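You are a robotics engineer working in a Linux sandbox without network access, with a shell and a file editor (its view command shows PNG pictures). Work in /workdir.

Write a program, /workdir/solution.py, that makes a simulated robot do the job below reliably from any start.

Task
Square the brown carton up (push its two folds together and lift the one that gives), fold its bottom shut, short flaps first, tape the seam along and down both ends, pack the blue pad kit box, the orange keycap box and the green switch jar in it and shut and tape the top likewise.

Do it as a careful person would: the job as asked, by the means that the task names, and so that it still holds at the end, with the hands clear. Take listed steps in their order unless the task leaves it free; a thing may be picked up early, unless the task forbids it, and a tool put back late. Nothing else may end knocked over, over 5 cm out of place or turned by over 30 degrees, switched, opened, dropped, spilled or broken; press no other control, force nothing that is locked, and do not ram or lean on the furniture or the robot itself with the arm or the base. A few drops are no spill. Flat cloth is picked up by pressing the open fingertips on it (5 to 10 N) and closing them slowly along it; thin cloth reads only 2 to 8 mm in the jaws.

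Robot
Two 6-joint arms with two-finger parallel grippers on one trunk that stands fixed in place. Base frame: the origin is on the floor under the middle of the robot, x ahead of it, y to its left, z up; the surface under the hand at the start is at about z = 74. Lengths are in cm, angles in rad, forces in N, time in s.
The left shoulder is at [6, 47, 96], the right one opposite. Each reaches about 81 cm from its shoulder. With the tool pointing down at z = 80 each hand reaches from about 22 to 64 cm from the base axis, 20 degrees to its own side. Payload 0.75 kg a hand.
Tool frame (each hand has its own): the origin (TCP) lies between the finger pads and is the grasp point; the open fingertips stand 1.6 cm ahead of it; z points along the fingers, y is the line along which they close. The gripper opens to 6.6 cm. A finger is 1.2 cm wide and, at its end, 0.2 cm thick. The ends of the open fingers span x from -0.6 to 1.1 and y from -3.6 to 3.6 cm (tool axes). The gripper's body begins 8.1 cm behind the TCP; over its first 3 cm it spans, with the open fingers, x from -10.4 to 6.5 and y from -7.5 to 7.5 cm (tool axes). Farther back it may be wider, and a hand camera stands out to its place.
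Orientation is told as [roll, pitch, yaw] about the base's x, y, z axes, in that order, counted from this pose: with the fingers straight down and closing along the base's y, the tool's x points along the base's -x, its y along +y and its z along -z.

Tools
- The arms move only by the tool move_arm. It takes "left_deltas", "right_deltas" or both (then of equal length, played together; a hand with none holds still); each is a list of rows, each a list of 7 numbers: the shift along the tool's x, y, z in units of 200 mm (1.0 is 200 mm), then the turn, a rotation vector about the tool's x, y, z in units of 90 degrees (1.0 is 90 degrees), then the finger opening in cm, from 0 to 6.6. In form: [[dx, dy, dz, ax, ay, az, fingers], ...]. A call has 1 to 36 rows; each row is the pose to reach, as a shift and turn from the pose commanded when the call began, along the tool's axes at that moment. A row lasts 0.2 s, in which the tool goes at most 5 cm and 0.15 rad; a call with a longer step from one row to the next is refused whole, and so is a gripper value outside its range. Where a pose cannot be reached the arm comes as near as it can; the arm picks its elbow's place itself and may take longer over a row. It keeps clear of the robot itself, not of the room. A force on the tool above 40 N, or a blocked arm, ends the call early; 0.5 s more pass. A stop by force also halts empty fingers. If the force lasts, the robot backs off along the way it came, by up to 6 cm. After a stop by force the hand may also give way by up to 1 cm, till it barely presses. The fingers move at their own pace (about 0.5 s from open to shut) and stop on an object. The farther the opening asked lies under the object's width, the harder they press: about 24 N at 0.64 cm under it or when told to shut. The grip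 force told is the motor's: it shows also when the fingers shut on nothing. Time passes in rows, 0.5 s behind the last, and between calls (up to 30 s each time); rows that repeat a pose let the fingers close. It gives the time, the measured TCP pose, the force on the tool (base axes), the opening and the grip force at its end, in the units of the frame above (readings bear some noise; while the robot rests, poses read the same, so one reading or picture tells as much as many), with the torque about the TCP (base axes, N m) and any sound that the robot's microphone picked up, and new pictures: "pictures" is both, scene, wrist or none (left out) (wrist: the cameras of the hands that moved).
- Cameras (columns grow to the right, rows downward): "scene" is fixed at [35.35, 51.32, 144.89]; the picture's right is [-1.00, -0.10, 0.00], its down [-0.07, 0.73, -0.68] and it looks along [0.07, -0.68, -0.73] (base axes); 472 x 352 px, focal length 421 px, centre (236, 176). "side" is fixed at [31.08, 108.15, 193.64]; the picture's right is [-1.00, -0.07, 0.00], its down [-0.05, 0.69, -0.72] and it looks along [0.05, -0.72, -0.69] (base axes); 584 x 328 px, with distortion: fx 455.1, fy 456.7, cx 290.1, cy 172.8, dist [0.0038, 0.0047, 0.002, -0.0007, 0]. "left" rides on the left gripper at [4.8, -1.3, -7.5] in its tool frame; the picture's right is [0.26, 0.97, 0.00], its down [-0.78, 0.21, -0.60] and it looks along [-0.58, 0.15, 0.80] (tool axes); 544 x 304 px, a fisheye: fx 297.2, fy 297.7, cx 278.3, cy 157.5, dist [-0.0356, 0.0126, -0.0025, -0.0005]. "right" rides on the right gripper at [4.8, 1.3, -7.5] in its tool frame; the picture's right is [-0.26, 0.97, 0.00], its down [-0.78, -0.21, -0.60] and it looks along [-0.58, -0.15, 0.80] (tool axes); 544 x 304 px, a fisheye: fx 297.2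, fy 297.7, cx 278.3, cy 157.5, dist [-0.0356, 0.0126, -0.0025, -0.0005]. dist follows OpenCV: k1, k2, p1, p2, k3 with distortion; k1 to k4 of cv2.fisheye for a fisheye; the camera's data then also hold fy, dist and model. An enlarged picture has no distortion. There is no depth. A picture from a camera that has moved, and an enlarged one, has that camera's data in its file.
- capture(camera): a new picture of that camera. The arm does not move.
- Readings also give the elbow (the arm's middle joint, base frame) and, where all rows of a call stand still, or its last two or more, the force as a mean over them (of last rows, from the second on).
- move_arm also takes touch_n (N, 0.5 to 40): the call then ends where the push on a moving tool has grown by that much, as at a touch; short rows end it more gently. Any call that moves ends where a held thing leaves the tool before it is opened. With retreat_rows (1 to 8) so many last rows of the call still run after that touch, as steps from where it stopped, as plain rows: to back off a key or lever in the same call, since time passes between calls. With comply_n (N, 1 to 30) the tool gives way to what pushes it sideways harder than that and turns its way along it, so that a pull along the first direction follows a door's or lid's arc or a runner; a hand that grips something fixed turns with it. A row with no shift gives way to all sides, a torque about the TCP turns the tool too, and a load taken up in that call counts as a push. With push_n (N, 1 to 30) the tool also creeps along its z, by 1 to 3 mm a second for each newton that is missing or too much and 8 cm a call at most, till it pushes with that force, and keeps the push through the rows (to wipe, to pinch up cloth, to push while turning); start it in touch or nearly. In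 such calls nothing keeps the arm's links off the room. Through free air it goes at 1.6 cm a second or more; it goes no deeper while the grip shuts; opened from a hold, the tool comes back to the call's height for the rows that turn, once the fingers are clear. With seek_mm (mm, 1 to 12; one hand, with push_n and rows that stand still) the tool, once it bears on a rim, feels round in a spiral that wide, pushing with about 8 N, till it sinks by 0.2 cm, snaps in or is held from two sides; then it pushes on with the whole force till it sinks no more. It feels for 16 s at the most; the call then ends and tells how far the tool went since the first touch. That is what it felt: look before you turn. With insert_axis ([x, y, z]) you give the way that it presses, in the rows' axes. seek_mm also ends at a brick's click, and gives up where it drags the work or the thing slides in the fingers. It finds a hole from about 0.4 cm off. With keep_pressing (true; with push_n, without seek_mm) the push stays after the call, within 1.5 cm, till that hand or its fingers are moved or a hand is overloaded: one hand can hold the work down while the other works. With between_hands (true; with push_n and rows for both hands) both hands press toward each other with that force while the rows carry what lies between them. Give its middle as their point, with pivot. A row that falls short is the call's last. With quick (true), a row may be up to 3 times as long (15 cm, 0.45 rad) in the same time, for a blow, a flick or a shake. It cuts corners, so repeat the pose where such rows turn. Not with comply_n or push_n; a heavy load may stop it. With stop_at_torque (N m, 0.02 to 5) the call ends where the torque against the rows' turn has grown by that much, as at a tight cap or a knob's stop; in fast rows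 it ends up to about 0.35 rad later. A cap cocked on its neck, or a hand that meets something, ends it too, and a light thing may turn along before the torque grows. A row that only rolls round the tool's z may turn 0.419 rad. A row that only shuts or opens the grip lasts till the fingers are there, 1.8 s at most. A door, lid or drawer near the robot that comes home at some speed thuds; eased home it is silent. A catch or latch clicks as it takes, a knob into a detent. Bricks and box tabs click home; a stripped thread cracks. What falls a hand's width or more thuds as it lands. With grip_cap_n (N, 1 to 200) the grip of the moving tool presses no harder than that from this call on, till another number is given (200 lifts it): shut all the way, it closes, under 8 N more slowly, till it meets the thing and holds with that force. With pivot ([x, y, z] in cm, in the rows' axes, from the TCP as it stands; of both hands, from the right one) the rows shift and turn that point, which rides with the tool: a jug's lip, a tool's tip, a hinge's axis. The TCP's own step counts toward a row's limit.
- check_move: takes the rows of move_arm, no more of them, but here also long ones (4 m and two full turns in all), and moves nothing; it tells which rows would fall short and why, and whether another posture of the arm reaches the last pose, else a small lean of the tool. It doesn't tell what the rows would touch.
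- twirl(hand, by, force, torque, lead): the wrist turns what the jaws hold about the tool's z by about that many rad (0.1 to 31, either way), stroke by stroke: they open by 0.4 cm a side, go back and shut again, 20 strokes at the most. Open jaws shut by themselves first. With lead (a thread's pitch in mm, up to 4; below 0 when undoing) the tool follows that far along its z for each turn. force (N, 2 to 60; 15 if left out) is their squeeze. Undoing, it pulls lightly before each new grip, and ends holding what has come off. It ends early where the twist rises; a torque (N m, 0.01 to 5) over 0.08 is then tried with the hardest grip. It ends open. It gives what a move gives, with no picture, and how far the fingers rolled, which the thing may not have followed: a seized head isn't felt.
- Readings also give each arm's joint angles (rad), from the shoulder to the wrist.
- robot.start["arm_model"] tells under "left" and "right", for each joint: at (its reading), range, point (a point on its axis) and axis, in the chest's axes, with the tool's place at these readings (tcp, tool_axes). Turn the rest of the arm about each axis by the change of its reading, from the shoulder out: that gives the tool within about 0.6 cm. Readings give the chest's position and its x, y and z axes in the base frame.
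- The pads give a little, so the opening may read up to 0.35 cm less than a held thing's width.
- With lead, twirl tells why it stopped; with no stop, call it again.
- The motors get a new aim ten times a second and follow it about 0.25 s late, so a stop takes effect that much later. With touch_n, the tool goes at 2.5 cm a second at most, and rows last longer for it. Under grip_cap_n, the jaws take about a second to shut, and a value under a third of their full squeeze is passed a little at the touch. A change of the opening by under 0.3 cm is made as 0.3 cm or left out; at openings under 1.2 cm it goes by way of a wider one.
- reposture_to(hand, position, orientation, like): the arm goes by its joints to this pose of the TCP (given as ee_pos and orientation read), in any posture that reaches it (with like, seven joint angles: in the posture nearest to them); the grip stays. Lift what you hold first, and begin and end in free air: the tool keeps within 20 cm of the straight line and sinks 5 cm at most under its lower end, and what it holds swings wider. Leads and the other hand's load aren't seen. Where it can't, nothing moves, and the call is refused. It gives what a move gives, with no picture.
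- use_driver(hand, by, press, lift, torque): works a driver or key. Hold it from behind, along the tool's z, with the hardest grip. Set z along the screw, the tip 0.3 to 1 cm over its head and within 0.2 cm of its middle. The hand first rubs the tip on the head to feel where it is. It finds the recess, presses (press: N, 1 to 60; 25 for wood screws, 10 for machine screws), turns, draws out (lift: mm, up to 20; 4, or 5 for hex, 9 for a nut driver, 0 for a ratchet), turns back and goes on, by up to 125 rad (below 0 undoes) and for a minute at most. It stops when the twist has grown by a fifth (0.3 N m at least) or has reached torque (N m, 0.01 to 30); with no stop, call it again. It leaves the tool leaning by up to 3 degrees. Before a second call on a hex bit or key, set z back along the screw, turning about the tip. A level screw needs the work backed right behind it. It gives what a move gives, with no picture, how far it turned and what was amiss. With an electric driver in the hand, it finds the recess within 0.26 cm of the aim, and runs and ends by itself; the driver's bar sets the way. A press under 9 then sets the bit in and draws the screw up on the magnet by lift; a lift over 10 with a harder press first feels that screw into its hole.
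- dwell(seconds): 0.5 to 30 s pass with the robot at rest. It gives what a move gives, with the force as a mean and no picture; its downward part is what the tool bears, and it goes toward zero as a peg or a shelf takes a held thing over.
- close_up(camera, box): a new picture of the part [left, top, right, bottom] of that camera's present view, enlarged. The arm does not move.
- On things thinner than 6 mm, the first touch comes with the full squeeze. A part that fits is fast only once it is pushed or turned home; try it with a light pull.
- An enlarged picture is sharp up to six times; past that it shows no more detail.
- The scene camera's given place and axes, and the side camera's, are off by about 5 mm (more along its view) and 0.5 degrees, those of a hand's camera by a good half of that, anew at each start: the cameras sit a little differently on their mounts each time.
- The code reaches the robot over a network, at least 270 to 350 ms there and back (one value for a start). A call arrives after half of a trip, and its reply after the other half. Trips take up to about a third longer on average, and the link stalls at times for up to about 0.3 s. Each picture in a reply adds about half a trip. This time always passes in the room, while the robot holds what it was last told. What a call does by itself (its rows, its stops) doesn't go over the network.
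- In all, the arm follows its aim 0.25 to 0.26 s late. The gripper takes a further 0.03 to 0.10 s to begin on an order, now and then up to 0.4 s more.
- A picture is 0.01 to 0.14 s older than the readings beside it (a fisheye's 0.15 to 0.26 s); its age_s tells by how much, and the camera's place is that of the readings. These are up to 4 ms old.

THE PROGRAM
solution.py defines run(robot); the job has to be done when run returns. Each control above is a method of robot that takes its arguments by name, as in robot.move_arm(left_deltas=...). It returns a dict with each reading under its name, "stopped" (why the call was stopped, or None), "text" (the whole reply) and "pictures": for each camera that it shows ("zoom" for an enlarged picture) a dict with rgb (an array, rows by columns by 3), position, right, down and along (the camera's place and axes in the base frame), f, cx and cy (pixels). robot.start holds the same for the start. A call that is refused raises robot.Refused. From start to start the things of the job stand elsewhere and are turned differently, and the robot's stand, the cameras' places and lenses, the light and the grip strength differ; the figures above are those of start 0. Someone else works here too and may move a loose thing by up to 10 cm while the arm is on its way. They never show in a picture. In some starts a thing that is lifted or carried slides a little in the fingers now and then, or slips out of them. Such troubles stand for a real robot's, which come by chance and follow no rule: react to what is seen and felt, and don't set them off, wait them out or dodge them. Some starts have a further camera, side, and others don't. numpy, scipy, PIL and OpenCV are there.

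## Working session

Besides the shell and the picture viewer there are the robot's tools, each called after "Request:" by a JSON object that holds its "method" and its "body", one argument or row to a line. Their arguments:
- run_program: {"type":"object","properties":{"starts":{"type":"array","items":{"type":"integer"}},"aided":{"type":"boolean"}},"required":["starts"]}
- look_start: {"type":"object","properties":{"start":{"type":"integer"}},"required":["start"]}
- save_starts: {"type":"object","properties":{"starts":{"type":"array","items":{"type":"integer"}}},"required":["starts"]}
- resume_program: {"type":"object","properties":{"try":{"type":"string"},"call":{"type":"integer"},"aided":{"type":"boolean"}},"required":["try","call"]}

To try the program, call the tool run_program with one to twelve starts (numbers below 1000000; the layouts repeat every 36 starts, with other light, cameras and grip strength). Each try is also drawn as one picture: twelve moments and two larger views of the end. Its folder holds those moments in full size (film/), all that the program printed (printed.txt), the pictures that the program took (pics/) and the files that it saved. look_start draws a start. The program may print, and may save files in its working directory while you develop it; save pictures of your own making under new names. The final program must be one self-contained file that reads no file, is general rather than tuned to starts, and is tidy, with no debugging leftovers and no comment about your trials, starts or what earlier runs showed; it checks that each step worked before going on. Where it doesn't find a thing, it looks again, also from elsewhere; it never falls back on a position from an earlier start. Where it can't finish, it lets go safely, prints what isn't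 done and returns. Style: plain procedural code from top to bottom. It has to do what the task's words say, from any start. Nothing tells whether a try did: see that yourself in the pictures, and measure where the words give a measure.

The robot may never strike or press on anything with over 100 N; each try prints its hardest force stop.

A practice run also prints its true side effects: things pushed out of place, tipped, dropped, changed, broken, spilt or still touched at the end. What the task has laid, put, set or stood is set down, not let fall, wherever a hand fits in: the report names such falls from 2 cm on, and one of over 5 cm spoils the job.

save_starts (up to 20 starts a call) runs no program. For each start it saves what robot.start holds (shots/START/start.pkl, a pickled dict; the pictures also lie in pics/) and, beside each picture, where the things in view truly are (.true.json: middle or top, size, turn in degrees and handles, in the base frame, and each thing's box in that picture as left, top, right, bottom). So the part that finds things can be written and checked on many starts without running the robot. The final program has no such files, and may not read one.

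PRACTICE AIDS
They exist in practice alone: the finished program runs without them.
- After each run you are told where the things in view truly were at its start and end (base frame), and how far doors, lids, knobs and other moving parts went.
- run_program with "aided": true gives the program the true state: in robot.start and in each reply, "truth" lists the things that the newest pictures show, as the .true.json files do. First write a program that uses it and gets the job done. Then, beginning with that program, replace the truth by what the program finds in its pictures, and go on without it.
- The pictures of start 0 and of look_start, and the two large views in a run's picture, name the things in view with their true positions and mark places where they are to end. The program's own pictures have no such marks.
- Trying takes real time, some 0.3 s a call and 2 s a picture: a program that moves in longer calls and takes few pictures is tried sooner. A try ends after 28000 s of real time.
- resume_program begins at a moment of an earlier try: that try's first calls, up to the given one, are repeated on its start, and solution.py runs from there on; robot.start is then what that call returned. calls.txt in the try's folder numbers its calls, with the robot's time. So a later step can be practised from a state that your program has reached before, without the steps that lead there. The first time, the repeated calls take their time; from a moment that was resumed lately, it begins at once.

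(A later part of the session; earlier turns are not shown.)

```bash
cd /workdir; head -c 29000 src/c_job.py
```

```text
# ---------------------------------------------------------------- looking round

PACK_PITCH = 16
PACK_LEANS = [(PACK_PITCH, 0)]
ANY_LEANS = [(pitch, tilt) for tilt in (0, 8, -8, 14, -14) for pitch in (0, 10, -10, 20, -20, 30, -30, 40, -40)]
GUN_STOP = 36.0
FLIP_ROLL = {'left': 10, 'right': 35}
UPRIGHT, SPREAD, CREASED, SHUT = np.array([(0, 0, 0, 0), (0, 0, -30, -30), (90, 90, 50, 50), (90, 90, 90, 90)])


def work_place(end, nearest=35):
    """Where the carton stands while that end is shut: its middle, its seam's direction and the height of its top."""
    x = max(nearest, min(S['edge'] + 7.5, 36), S['edge'] + 5.5)
    if end == 'bottom':
        return vec(x, -6 + 0.5 * (x - 35), TABLE), way(-14 - 1.7 * (x - 35)), TABLE + FLAP + WALL + BOARD
    return vec(x, -2.5, TABLE), way(-14 - 0.8 * (x - 35)), TABLE + WALL + 2 * BOARD + 0.1


def look_at(c, height):
    """Both hands' cameras look down at a place from either side."""
    eyes = {h: vec(np.clip(c[0] - 20, 14, 24), SIDE[h] * max(SIDE[h] * c[1] + 19, 8), TABLE + 39.5 + 0.8 * height) for h in HANDS}
    go_clear(**{h: look_pose(h, eyes[h], at(c, TABLE + height)) for h in HANDS})
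    return look('left', 'right', 'scene')


def find_tube(c, u=None):
    """The lying carton: its front wall's middle, its direction and the angle at its left fold; and the views of it."""
    for shift in vec((0, -5, 0), (5, -9, 0), (-3, 2, 0)):
        views = look_at(c + shift, 3)
        yaws, search = (range(-130, -49, 8), 22) if u is None else (heading(u) + np.arange(-16, 17, 8), 8)
        x, share, errors = see_tube(views, c, yaws, search)
        told_tube(x, share)  #dev
        if share > 0.5:
            learn(views, errors)
            break
        u = None
    need(share > 0.3, 'the lying carton is not found')
    return at(x, TABLE), way(x[2]), x[3], views


def find_standing(c, f, top, *states):
    """The standing carton, its flaps being about as in one of these states: its place, direction and flap angles; and the views of it."""
    for shift, search, spins in ((0, 6, [0]), (3, 12, [0]), (-3, 16, [0, 45, 90, -45])):
        views = look_at(c + shift * f, top - TABLE - 5)
        fits = [see_standing(views, c, turn(UP, spin) @ f, flaps, 0 if top > TABLE + WALL + FLAP else 90, search) for flaps in states for spin in spins]
        x, share, errors = best_fit(views, standing, BROWN, fits)
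        told_standing(x, share)  #dev
        if share > 0.45:
            learn(views, errors)
            S['carton'] = x
            return at(x, TABLE), way(x[2]), x[4:8], list(map(corrected, views, errors))
    raise Failed('the carton does not stand as it should')


def find_item(name, views=()):
    """Looks for a thing in these views, then where it last lay, then all over the table."""
    seen = next(filter(None, (spot_item(view, name) for view in views)), None)
    last = [S['items'][name][0]] if name in S['items'] else []
    for p in last + [vec(x, y, TABLE) for x, y in ((38, 18), (54, 16), (42, 34), (54, 0), (32, 6))]:
        if not seen:
            go_clear(left=look_pose('left', vec(np.clip(p[0] - 16, 18, 36), max(p[1], 10) + 8, TABLE + 36), p))
            seen = spot_item(*look('left'), name)
    need(seen, f'the {name} is not found')
    told_item(name, seen)  #dev
    S['items'][name] = seen


def find_gun(views=()):
    """Looks for the tape gun in these views, then where it last lay, then all over the table's right side."""
    seen = next(filter(None, map(spot_gun, views)), None)
    last = [S['home'][0]] if 'home' in S else []
    for p in last + [vec(x, y, TABLE) for x, y in ((44, -52), (56, -44), (40, -34))]:
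        if not seen:
            go_clear(right=look_pose('right', vec(p[0] - 16, p[1] + 3, TABLE + 36), p))
            seen = spot_gun(*look('right'))
    need(seen, 'the tape gun is not found')
    told_gun(seen)  #dev
    return seen


def survey():
    """Finds the carton, the things to pack, the tape gun and the free part of the table."""
    c, u, angle, views = find_tube(vec(41, -9, TABLE))
    views = views[:2]
    for eyes in ({'left': ((21, 27, 120), (42, 10)), 'right': ((24, -40, 118), (46, -46))},
                 {'left': ((24, 36, 120), (44, 28)), 'right': ((22, -18, 118), (33, -18))}):
        go_clear(**{h: look_pose(h, vec(*eye), at(target, TABLE)) for h, (eye, target) in eyes.items()})
        views += look(*HANDS)
    for name in ITEMS:
        find_item(name, views[2::2])
    S['home'] = find_gun(views[3:4])
    bare = bare_table(views)
    S['edge'] = table_edge(bare)
    log('edge', S['edge'], EDGES[int(os.getcwd().split('start')[-1]) % 36])  #dev
    S['free'] = bare | (clearance([item_outline(*item) for item in S['items'].values()] + [outline(c, u, -11, 26, -13, 13)]) < 3.5)
    S['free'][:int(2 * S['edge'])] = 0
    return c, u


# ---------------------------------------------------------------- the three things to pack

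def hover(tcp, r, height):
    """Above a grasp, and so far back that the hand's camera keeps the thing in view."""
    return tcp + height / r[2, 2] * r[:, 2] + 0.35 * (height - 3.4) * unit(at(r[:, 0], 0)), r


def off_carton(tcp, r):
    """Whether the hand, coming down to this pose, passes the spread flaps of the carton that is being packed."""
    place, f, _ = work_place('top')
    hull = tcp + HAND_HULL @ r.T - place
    return np.all((hull @ np.cross(UP, f) > 14) | (abs(hull @ f) > 14.5))


def item_grasps(p, along, size, leans):
    """The poses of the left hand that take the thing across its width, the most natural first."""
    length, width, height = size
    natural = heading(shoulder('left') - p)
    ways = [heading(along), heading(along) + 180] if length > width else natural + np.arange(0, 360, 30)
    for pitch, tilt in leans:
        for az in sorted(ways, key=lambda a: abs(wrap(a - natural))):
            r = turn(way(az), tilt) @ axes(-UP - tan(pitch) * way(az), way(az))
            depth, ahead = (2.3, 1.3) if length > width else (1.8, 0.2)
            tcp = tip(at(p, TABLE + max(height - depth, 0.7)) - ahead * pitch / PACK_PITCH * way(az), r)[0]
            if reachable('left', tcp, r) and reachable('left', tcp + 8 * UP, r):
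                yield tcp, r


def packable(p, along, size):
    return any(off_carton(*grasp) for grasp in item_grasps(p, along, size, PACK_LEANS))


def holding(name):
    return -0.7 < opening('left') - S['items'][name][2][1] < 0.4


def take_item(name, leans):
    """Looks again and again on the way down, grips the thing and lifts it; gives the grasp, or None if it has to be tried anew."""
    p, along, size = S['items'][name]
    grasps = sorted(item_grasps(p, along, size, leans), key=lambda grasp: 'carton' in S and not off_carton(*grasp))
    if not grasps:
        return None
    tcp, r = grasps[0]
    go_clear(left=within_reach('left', at(hover(tcp, r, 8)[0], 99), r))
    for height, slack in ((8, 3), (3.4, 1.3)):
        move(left=within_reach('left', *hover(tcp, r, height)))
        settle(['left'])
        seen = see_item(*look('left'), name, [p], [heading(along)], [size], 3)
        told_item(name, seen)  #dev
        if not seen or np.linalg.norm(seen[0] - p) > slack:
            move(left=within_reach('left', *hover(tcp, r, 10)))
            return None
        m = turn(UP, wrap(heading(seen[1]) - heading(along), 180) * (size[0] > size[1]))
        tcp, r, p, along = seen[0] + m @ (tcp - p), m @ r, seen[0], m @ along
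        S['items'][name] = (p, along, size)
    move(left=[hover(tcp, r, 3.2), (tcp, r)], step=1.2)
    if held_up('left') < 1:
        fingers(0, ['left'], grip_cap_n=12)
        move(left=(tcp + 1.5 * UP, r), step=1)
    st('took ' + name[:4], ['left'])  #dev
    if holding(name):
        return tcp, r
    move(left=(tcp + 0.3 * UP, r) if opening('left') < 6 else (None, None))
    fingers(OPEN, ['left'], grip_cap_n=200)
    return None


def outline(c, u, a0, a1, b0, b1):
    n = np.cross(UP, u)
    return np.array([(c + a * u + b * n)[:2] for a, b in ((a0, b0), (a1, b0), (a1, b1), (a0, b1))])


def item_outline(p, along, size, more=0.0):
    a, b = size[0] / 2, size[1] / 2 + more
    return outline(p, along, -a, a, -b, b)


def clearance(shapes, free=1):
    """A map, two cells to the cm, of the distance from these outlines (below zero inside them) and from what is not free."""
    free = np.ones((200, 300), np.uint8) * free
    for shape in shapes:
        cv2.fillConvexPoly(free, cv2.convexHull(np.round((shape + (0, 75))[:, ::-1] * 2).astype(np.int32)), 0)
    return (cv2.distanceTransform(free, cv2.DIST_L2, 5) - cv2.distanceTransform(1 - free, cv2.DIST_L2, 5)) / 2


def least(field, shape):
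    t = np.linspace(0, 1, 8)[:, None, None]
    cells = np.round((shape * t + np.roll(shape, 1, 0) * (1 - t) + (0, 75)).reshape(-1, 2) * 2).astype(int)
    return field[np.clip(cells[:, 0], 0, 199), np.clip(cells[:, 1], 0, 299)].min()


def work_room(c, u, goal):
    """The outlines that the carton and the hands will sweep."""
    right = way(-90)
    zones = [np.vstack([outline(c, u, -11.5, 26.5, -13, 13), outline(goal, right, -11.5, 26.5, -13, 13)]),
             outline(goal, right, -17, 26, -13.5, 13.5), outline(goal, right, -26.5, 0, -6.5, 0.5)]
    for place, f, _ in map(work_place, ('bottom', 'top')):
        zones += [outline(place, f, -15, 19, -10, 10), outline(place, f, -3.5, 3.5, 0, 23)]
    return zones + [outline(place, f, -17, 17, 0, 17.5)]


def better_spots(name, zones, carton):
    """Free spots, the best first, for a thing that lies in these zones or cannot be packed from where it is; none if it may stay."""
    needed, (p, along, size) = clearance(zones), S['items'][name]
    now = least(needed, item_outline(p, along, size)) if packable(p, along, size) else -99
    taken = clearance([item_outline(*item, 0.5) for other, item in S['items'].items() if other != name] + [carton], S['free'])
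    spots = []
    for q in [vec(x, y, TABLE) for x in range(24, 60) for y in range(8, 44) if now < -0.5]:
        for direction in map(way, (0, 45, 90, 135) if size[0] > size[1] else [0]):
            room = least(taken, item_outline(q, direction, size, 1.0))
            free = least(needed, item_outline(q, direction, size)) if room > 1 else now
            if free > now + 1:
                far = max(np.linalg.norm((q - shoulder('left'))[:2]) - 53, 0)
                spots.append((min(free, 2) + 0.5 * min(room, 2.5) - 0.3 * far - 0.02 * np.linalg.norm(q - p), q, direction))
    return [spot[1:] for spot in sorted(spots, key=lambda spot: -spot[0])]


def placings(item, grasp, spots):
    """The poses within reach that set the held thing down on one of these spots, so that it can be packed from there."""
    (p, along, size), (tcp, r) = item, grasp
    for spot, direction in spots:
        if packable(spot, direction, size):
            turns = [turn(UP, heading(direction) - heading(along) + k) for k in range(0, 360, 180 if size[0] > size[1] else 30)]
            for end, m in sorted(((spot + m @ (tcp - p), m @ r) for m in turns), key=lambda e: abs(joints('left', *e)[5])):
                if reachable('left', end, m) and reachable('left', end + 6 * UP, m) and ('carton' not in S or off_carton(end, m)):
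                    yield end, m


def set_aside(name, spots):
    """Carries a thing to one of these spots, or back if the way is blocked, and looks where it lies."""
    if not any(packable(*spot, S['items'][name][2]) for spot in spots):
        return log('no spot', name[:4], S['items'][name][0]) if spots else None  #dev
        #final return
    grasp = take_item(name, ANY_LEANS)
    if grasp:
        (p, along, size), (tcp, r) = S['items'][name], grasp
        goals = next(placings(S['items'][name], grasp, spots), grasp), grasp
        log('aside', name[:4], p[:2], goals[0][0][:2])  #dev
        move(left=(tcp + 6 * UP, r), step=2)
        for end, m in goals:
            if holding(name) and not (travel(left=(end + 6 * UP, m)) or move(left=(end + 2.5 * UP, m), step=2)):
                break
        if holding(name):
            settle(['left'])
            move(left=(end - 0.2 * UP, m), step=1)
        end, m = pose('left')
        S['items'][name] = (at(end + m @ r.T @ (p - tcp), TABLE), way(heading(m @ r.T @ along)), size)
        fingers(OPEN, ['left'], grip_cap_n=200)
        move(left=within_reach('left', end + 10 * UP, m))
    find_item(name)


def clear_room(zones, carton):
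    for name in list(ITEMS) * 4:
        set_aside(name, better_spots(name, zones, carton))


def put_in(name, grasp, c, f):
    """Lowers the thing across the carton onto its floor, the hand leaning so that it clears the walls."""
    l, (tcp, r) = np.cross(UP, f), grasp
    width = S['items'][name][2][1]
    end = {'blue pad kit box': -1, 'orange keycap box': 1}.get(name, 0)
    inside = r.T @ (S['items'][name][0] - tcp)
    m = turn(l, -17 * end) @ axes(-UP - tan(PACK_PITCH) * l, l)
    foot = at(c, TABLE + 2 * BOARD) + (end * (4 + width / 2) * f + width / 2 * sin(17) * UP if end else -2 * l - BOARD * UP)

    def carry(height, inward=3.0):
        return within_reach('left', foot + height * UP - end * inward * f - m @ inside, m)

    move(left=[(tcp + 8 * UP, r), within_reach('left', at(tcp, 98), r)])
    if holding(name):
        travel(left=carry(20))
    if holding(name):
        move(left=carry(16), step=1.5)
        settle(['left'])
        move(left=[carry(10), carry(3), carry(1.2), carry(1.2, 0)], step=1.2)
        st('in', ['left']); DEV.get('zoom') and (told_in(c, f), zoom('in', c + 9 * UP, 16), shot('in', 'left'))  #dev
        move(left=carry(-0.2, 0), step=0.6)
        st('down', ['left']); DEV.get('zoom') and told_in(c, f)  #dev
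        fingers(min(OPEN, width + 1.2), ['left'], grip_cap_n=200)
        DEV.get('zoom') and (told_in(c, f), zoom('open', c + 9 * UP, 16))  #dev
        move(left=[shifted('left', 3 * UP - 1.2 * end * f), carry(10, 2), carry(19, 2)], step=2)
    fingers(OPEN, ['left'], grip_cap_n=200)


def pack(c, f, top):
    """Packs the things one by one, each until it shows inside the carton; gives the carton's place and flap angles."""
    c, f, flaps, views = find_standing(c, f, top, SPREAD)
    for name in ITEMS:
        for _ in range(6):
            find_item(name)
            set_aside(name, better_spots(name, [outline(c, f, -17, 17, -17, 16)], outline(c, f, -12, 12, -12, 12)))
            grasp = take_item(name, PACK_LEANS)
            if grasp:
                put_in(name, grasp, c, f)
                c, f, flaps, views = find_standing(c, f, top, SPREAD)
                told_packed(c, f)  #dev
                if shows_inside(views, c, f, name):
                    del S['items'][name]
                    break
        need(name not in S['items'], f'the {name} is not packed')
        mark('packed')  #dev
    return c, f, flaps


# ---------------------------------------------------------------- squaring the carton

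def squaring_place(gun, nose):
    """Where the flat carton has to lie so that the right hand, leaning at its fold, keeps off the tape gun."""
    roll, handle = (gun + turn(UP, heading(nose)) @ p for p in (GUN_ROLL, vec(-10, -0.75, 0)))
    x = max(np.clip(roll[0] - 5.5, 37, 39), S['edge'] + 9)
    return vec(x, max(-9, roll[1] + (38 if roll[0] > 40 else 46), min(handle[1] + 42, -2)), TABLE)


def finger_on(hand, p, spot):
    """The pose that has the shut fingers' end at p, leaning as far as it takes to reach spot."""
    out = at(spot - shoulder(hand), 0)
    lean = np.clip(3 * (np.linalg.norm(out) - 50) + 0.75 * (spot[2] - TABLE), 0, 24)
    return tip(p, axes(tan(lean) * unit(out) - UP, SIDE[hand] * np.cross(out, UP)), 0)


def drag(c, u, goal, yaw, spots, top, above, press):
    """Presses the fingertips on these spots of the carton and slides it to goal, turning it by yaw."""
    def touch(hand, t, z):
        return finger_on(hand, at(c + t * (goal - c) + turn(UP, heading(u) + t * yaw) @ spots[hand], z), c + turn(UP, heading(u)) @ spots[hand] + (top - TABLE) * UP)

    travel(**{h: touch(h, 0, top + above) for h in spots})
    settle(spots)
    move(**{h: touch(h, 0, top + 1.6) for h in spots}, step=0.8)
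    bear_down(spots, press)
    st('press', spots)  #dev
    z = {h: (S['aim'][h][0] + S['aim'][h][1] @ vec(0.4, 0, 1.6))[2] for h in spots}
    move(**{h: [touch(h, t, z[h]) for t in (0.25, 0.5, 0.75, 1)] for h in spots}, step=1)
    st('dragged', spots)  #dev
    move(**{h: shifted(h, np.clip(at(S['aim'][h][0] - pose(h)[0], 0), -1, 1)) for h in spots}, step=0.5)
    move(**{h: [(*pose(h), 0), (pose(h)[0] + 8 * UP, pose(h)[1], 0)] for h in spots})


def drag_flat(c, u, goal, angle):
    """Slides the flat carton until it lies square before the robot at goal; or, out of the left hand's reach, half way there."""
    spots, yaw = {'left': vec(-7, -8, 0), 'right': vec(20, -5, 0)}, wrap(-90 - heading(u))
    spot = c + turn(UP, heading(u)) @ spots['left']
    if not reachable('left', *finger_on('left', spot, spot)[:2], 0.03):
        spots, yaw, goal = {'right': vec(7.5, 0, 0) - 3 * turn(UP, -heading(u)) @ unit(c - goal)}, 0, c + 8 * unit(goal - c)
    drag(c, u, goal, yaw, spots, TABLE + 2 * BOARD, 6.3 + WIDTH * sin(angle), 0.35)
    return goal, turn(UP, yaw) @ u


def fold_stop(c, u, push, height, lean=32, g=0.0):
    """The left hand's pose with its fingertips at the left fold."""
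    n = np.cross(UP, u)
    r = axes(tan(lean) * u - UP, -n)
    return tip(c - 3 * n + (push - LENGTH / 2) * u + (height + g * sin(lean)) * UP, r, g, np.sign(r[2, 1]) * g / 2)


def right_fold(c, u, angle, push, press):
    return c - 3 * np.cross(UP, u) + (LENGTH / 2 + (WIDTH - press) * cos(angle) - push) * u + (BOARD + (WIDTH - press) * sin(angle)) * UP


def pop_open(c, u, fork, prop):
    """Pushes the two folds together and lifts the right one. Each hand's lower finger is a foot that sets how high the other meets the fold."""
    r = axes(-tan(29) * u - UP, -np.cross(UP, u))
    lift = dict.fromkeys(HANDS, 0.0)

    def stop(push, height, lean=32):
        return fold_stop(c, u, push, height + lift['left'], lean, prop)

    def forked(p):
        return tip(p + lift['right'] * UP, r, fork, np.sign(r[2, 1]) * (fork / 2 + 0.2))

    def edge(out, height):
        return forked(right_fold(c, u, 0, -out, 0) + (height + fork / 2 + 0.2 - BOARD) * UP)

    def lever(*steps):
        """Gives the distance that is left between the hands."""
        move(left=[stop(min(p, 1.5), -0.2, np.clip(a - 10, 32, 43)) for a, p in steps], right=[forked(right_fold(c, u, a, p, a / 200)) for a, p in steps], step=0.7)
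        return gap(pose('left'), pose('right'))[0]

    travel(left=stop(-2, 7), right=edge(2, 7))
    settle()
    move(left=stop(-2, 1.6), right=edge(2, 1.6), step=0.8)
    bear_down(HANDS, 0.42)
    table = {h: pose(h)[0][2] for h in HANDS}
    lift.update(left=table['left'] - stop(0, 0)[0][2], right=table['right'] - edge(0, 0)[0][2])
    log('lift', np.round(list(lift.values()), 2).tolist(), fork, prop)  #dev
    low = dict.fromkeys(HANDS, 0.15)
    move(left=stop(-2, 0.8), right=edge(2, 0.8))
    for out in (1.9, 1.6, 1.2, 0.8, 0.3, -0.3):
        move(left=stop(-out, low['left']), right=edge(out, low['right']), step=0.5)
        for h in HANDS:
            hover = pose(h)[0][2] - table[h]
            low[h] += 0.15 if hover < 0.03 and out > 0.5 else min(0.14 - hover, 0)
    log('hover', [round(pose(h)[0][2] - table[h], 2) for h in HANDS], 'span', round(gap(pose('left'), pose('right'))[0], 2))  #dev
    move(left=[stop(p, low['left'] - 0.1) for p in (0.7, 1.1, 1.4, 1.7)], step=0.3,
         right=[edge(-0.9, low['right']), edge(-1.3, 1.7), edge(-1.9, 1.7), edge(-2.5, 1.7)])
    given = lever((14, 2.2)) - lever((22, 1.7), (35, 1.0))
    log('given', round(given, 2)); st('35'); note('35')  #dev
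    if given > 0.6:
        lever((50, 0.5), (65, 0.3), (80, 0.3), (90, 0.2), (75, 0), (60, 0), (45, -0.3), (32, -1))
    else:
        lever((22, 1.2), (8, 1.0), (3, 0))
    move(left=shifted('left', -2 * u + 2 * UP), right=shifted('right', 3 * u + UP), step=0.8)


def bend_square(c, u, angle):
    """With the left fold stopped, the right hand goes astride the raised fold and bends the walls so far past square that they stay square."""
    r = axes(-tan(35) * u - UP, -np.cross(UP, u))

    def astride(deg, push=0.0, press=0.0):
        g, back = np.interp(deg, (55, 90), (3.2, 4.5)), 3.35 - 2.2 * max(tan(deg - 90), 0)
        return tip(right_fold(c, u, deg, push, press) - back * u + BOARD * UP, r, g, np.sign(r[2, 1]) * g / 2)

    def clear(deg, push, rise=0.6):
        p, _, g = astride(deg, push)
        return p + rise * UP, r, g

    travel(left=fold_stop(c, u, -2, 7), right=clear(angle, -4, 5))
    settle()
    move(left=fold_stop(c, u, -2, 1.6), right=clear(angle, -4, 1), step=0.8)
    bear_down(['left'], 0.42)
    lift = pose('left')[0][2] - fold_stop(c, u, 0, 0)[0][2]
    steps = np.linspace(angle, 90, 7)
    move(left=fold_stop(c, u, -0.4, lift + 0.1), right=clear(angle, -0.6, 0.8), step=0.7)
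    stopped = move(left=[fold_stop(c, u, 0.3, lift - 0.15, np.clip(a - 10, 32, 43)) for a in steps], right=[clear(a, 0.3) for a in steps], step=0.7)
    st('90', ['right']); note('90')  #dev
    if stopped or not bear_down(['right'], 0.5, 2.5):
        move(right=[clear(a, -1) for a in (80, 65, 50, 35)], step=1)
        move(left=shifted('left', -2 * u + 2 * UP), right=shifted('right', 4 * u + UP), step=1)
        return
    press = astride(90)[0][2] - S['aim']['right'][0][2]
    log('press', round(press, 2))  #dev
    move(right=astride(95, 0, press), step=0.7)
    move(left=[fold_stop(c, u, -6, 3, 43), fold_stop(c, u, -16, 18, 43)])
    move(right=[astride(a, 0, press - 0.4 * (a > 115)) for a in range(100, 137, 4)], step=0.8)
    st('136', ['right']); note('136')  #dev
    wait(4)
    move(right=[astride(a, 0, press - 0.8) for a in range(130, 89, -5)], step=0.6)
    move(right=[shifted('right', u + 1.5 * UP), shifted('right', 3 * u + 5 * UP)], step=0.8)


def square(c, u, goal):
    """Makes a square tube of the flat carton; gives its place, direction and angle."""
    feet = [(1.3, 0), (1.55, 0), (1.05, 0), (1.3, 0.35), (1.8, 0), (0.8, 0.35), (1.3, 0)]
    for _ in range(14):
        c, u, angle, _ = find_tube(c, u)
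        mark('tube')  #dev
        if 80 < angle < 104:
            return c, u, angle
        astray = max(np.linalg.norm(c - goal), abs(heading(u) + 90) / 2.5)
        if astray > (1.6 if angle < 9 else 5.5) and angle < 50:
            c, u = drag_flat(c, u, goal, angle)
        elif angle >= 9:
            bend_square(c, u, angle)
        elif feet:
            pop_open(c, u, *feet.pop(0))
    raise Failed('the carton is not squared up')


def stand_up(c, u, angle):
    """Takes the lying tube by its upper wall and stands it bottom up on the work place."""
    w = np.cross(UP, u)
    r = axes(w, u)
    middle = c + 7.5 * cos(angle) * u + (BOARD + 7.5 * sin(angle)) * UP
    edge = c + 15 * cos(angle) * u + (BOARD * 1.5 + 15 * sin(angle)) * UP - (WALL / 2 + FLAP) * w
    travel(right=(*within_reach('right', at(c, 101) - 5 * w + 12 * u, axes(-UP, u - w)), OPEN))

    def enter(depth, rise=0.0):
        poses = [(edge + depth * w + (rise - max(depth, 0) / 2 * tan(dip)) * UP, turn(-u, dip) @ r) for dip in range(0, 27, 2)]
        return next((p for p in poses if reachable('right', *p)), poses[-1])

    if move(right=[enter(-3.5, 6), enter(-3.5, 0.8)] + [enter(d) for d in (-1, 2, 5, 7, 8.6)], step=1.5):
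        return move(right=[enter(-3.5, 0.8), enter(-3.5, 8)], step=1.5)
    fingers(0, ['right'])
    st('pinch', ['right'])  #dev
    place, f, _ = work_place('bottom')
    via, yaw = vec(37, -11, TABLE), wrap(heading(-f) - heading(u))

    def carry(p, height, pitch, spin=0.0):
        m = turn(UP, spin) @ turn(-u, pitch)
        return at(p, TABLE + height) + m @ (edge + 8.6 * w - middle), m @ r

    path = [carry(middle + t * (via - middle), h, a) for t, h, a in ((0, 9.9, 0), (0.4, 13.9, 15), (0.8, 15.9, 35), (1, 16.4, 55), (1, 16.2, 75), (1, 15.4, 90))]
    path += [carry(via, 15.4, 90, t * yaw) for t in (0.33, 0.66, 1)] + [carry(place, 15.4, 90, yaw)]
    for _ in range(3):
        if move(right=path, step=2) and opening('right') > 0.1:
            path = [shifted('right', vec(2, 0, 1))] + path[np.argmin([gap(p, pose('right'))[1] for p in path]):]
        else:
            break
    move(right=carry(place, WALL / 2 + FLAP - 0.3, 90, yaw), step=0.7)
    fingers(3, ['right'])
    move(right=shifted('right', 13 * UP))


def shift_carton(c, f, top, goal, g):
    """Takes the open carton by its right long flap and wall and sets it down where it should stand."""
    def grip(p, f, rise):
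        return at(p, top + FLAP - BOARD - 7.5 + rise) - (WIDTH + BOARD) / 2 * np.cross(UP, f), axes(-UP, -f)

    travel(right=(*within_reach('right', *grip(c, f, 12)), OPEN))
    settle(['right'])
    move(right=[within_reach('right', *grip(c, f, 8)), grip(c, f, 0)], step=1.5)
    fingers(0, ['right'])
    move(right=[grip(c, f, 1.2), grip(goal, g, 1.2), grip(goal, g, -0.2)], step=1)
    fingers(4, ['right'])
    move(right=within_reach('right', *grip(goal, g, 13)))


# ---------------------------------------------------------------- flaps

def flap_pose(hand, c, f, top, long, angle, radius, g, lean, back, rise=0.0):
    """The hand's pose that has its outer fingertip on a flap, leaning outward and toward the shoulder; and the flap's own way."""
    inward = -SIDE[hand] * np.cross(UP, f) if long else SIDE[hand] * f
    x = -f if long else SIDE[hand] * np.cross(UP, f)
    hinge = at(c, top - BOARD * (1 if long else 2)) - (WIDTH if long else LENGTH) / 2 * inward
    along, out = sin(angle) * inward + cos(angle) * UP, sin(angle) * UP - cos(angle) * inward
    for more in range(0, 21, 2):
        r = axes(tan(lean) * inward - tan(back + more) * x - UP, x)
        p = tip(hinge + radius * along + BOARD * out + rise * UP, r, abs(g), -np.sign(r[:, 1] @ inward) * g / 2)
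        if stretch(hand, *p[:2]) < REACH:
            break
    return p, along


def both(step):
    return step if isinstance(step, dict) else dict.fromkeys(HANDS, step)


def flap_moves(place, steps, step=1.0):
    return move(**{h: [flap_pose(h, *place, *both(s)[h])[0] for s in steps] for h in both(steps[0])}, step=step)


def flap_approach(place, first):
    """Comes in along each flap, which lies a good twenty degrees inside of its first step, and from above."""
    paths = {}
    for h, s in both(first).items():
        (p, r, g), _ = flap_pose(h, *place, *s)
        along = flap_pose(h, *place, min(s[0] + 22, 0), *s[1:])[1]
        paths[h] = [(p + 3 * along + (1.5 + 2 * np.hypot(*along[:2]) + 1.5 * (s[2] < 0)) * UP, r, g), (p + 3 * along, r, g), (p, r, g)]
    travel(**{h: path[0] for h, path in paths.items()})
    move(**paths, step=1.5)
    settle()


def flap_push(place, steps):
    """Pushes flaps through these steps, making up for what each arm trails; tells whether they went freely."""
    trail = {h: np.zeros(3) for h in HANDS}
    for step in map(both, steps):
        goals = {h: flap_pose(h, *place, *s) for h, s in step.items()}
        for _ in range(3):
            stopped = move(**{h: (p - trail[h], r, g) for h, ((p, r, g), _) in goals.items()}, step=0.7)
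            flap_note(step, place) if DEV.get('flaps') else None  #dev
            if stopped or any(opening(h) > abs(s[2]) + 0.8 or held_up(h) > 3.5 for h, s in step.items()):
                log('  flap blocked'); flap_note(step, place); zoom('blocked', at(place[0], place[2] + 2), 17)  #dev
                return False
            behind = 0
            for h, ((p, _, _), along) in goals.items():
                miss = trail[h] + 0.8 * (pose(h)[0] - p)
                miss -= (miss @ along) * along * (step[h][0] < 100)
                miss *= min(1, 3 / max(np.linalg.norm(miss), 1e-6))
                behind = max(behind, np.linalg.norm(miss - trail[h]) * (step[h][0] < 60))
                trail[h] = miss
            if behind < 0.5:
                break
    return True


def flap_leave():
    move(**{h: (*pose(h), 4.5) for h in HANDS}, step=1.5)
    move(**{h: within_reach(h, at(pose(h)[0], 103), pose(h)[1]) for h in HANDS}, step=1.5)


SHORT_STEPS = [(-24, 5, 5, 8, 24), (5, 5, 4.4, 14, 24), (20, 5, 4.4, 17, 23), (36, 5, 4.4, 21, 20), (54, 5, 4.4, 26, 15),
               (72, 5, 4.4, 29, 10), (90, 5, 4.4, 30, 7), (98, 4.8, 2.6, 27, 6), (108, 4.6, 0, 22, 6), (122, 4.5, 0, 15, 5),
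               (133, 4.4, 0, 11, 5), (142, 4.3, 0, 7, 5), (149, 4.3, 0, 5, 5), (155, 4.3, 0, 4, 5)]
LONG_STEPS = [(-35, 5.2, 4.8, 28, 0), (-15, 5, 4.4, 28, 0), (5, 5.2, 4.2, 30, 0), (15, 5.2, 4.2, 32, 0), (25, 5.2, 4.2, 36, 0), (36, 5.2, 4.2, 40, 0),
              (48, 5.1, 4.2, 46, 0), (62, 5, 3.6, 51, 0), (78, 4.8, 2.6, 50, 0), (93, 4.8, 1.6, 46, 0)]
LONG_HOLD = (94, 4, 0, 42, 0)
LONG_RELEASE = [(70, 5, 1.6, 44, 0), (45, 5.2, 1.6, 42, 0), (30, 5.5, 1.6, 42, 0, 5)]


def fold_shorts(c, f, top, now, most):
    """Folds the short flaps in and creases them, bent past fla
```

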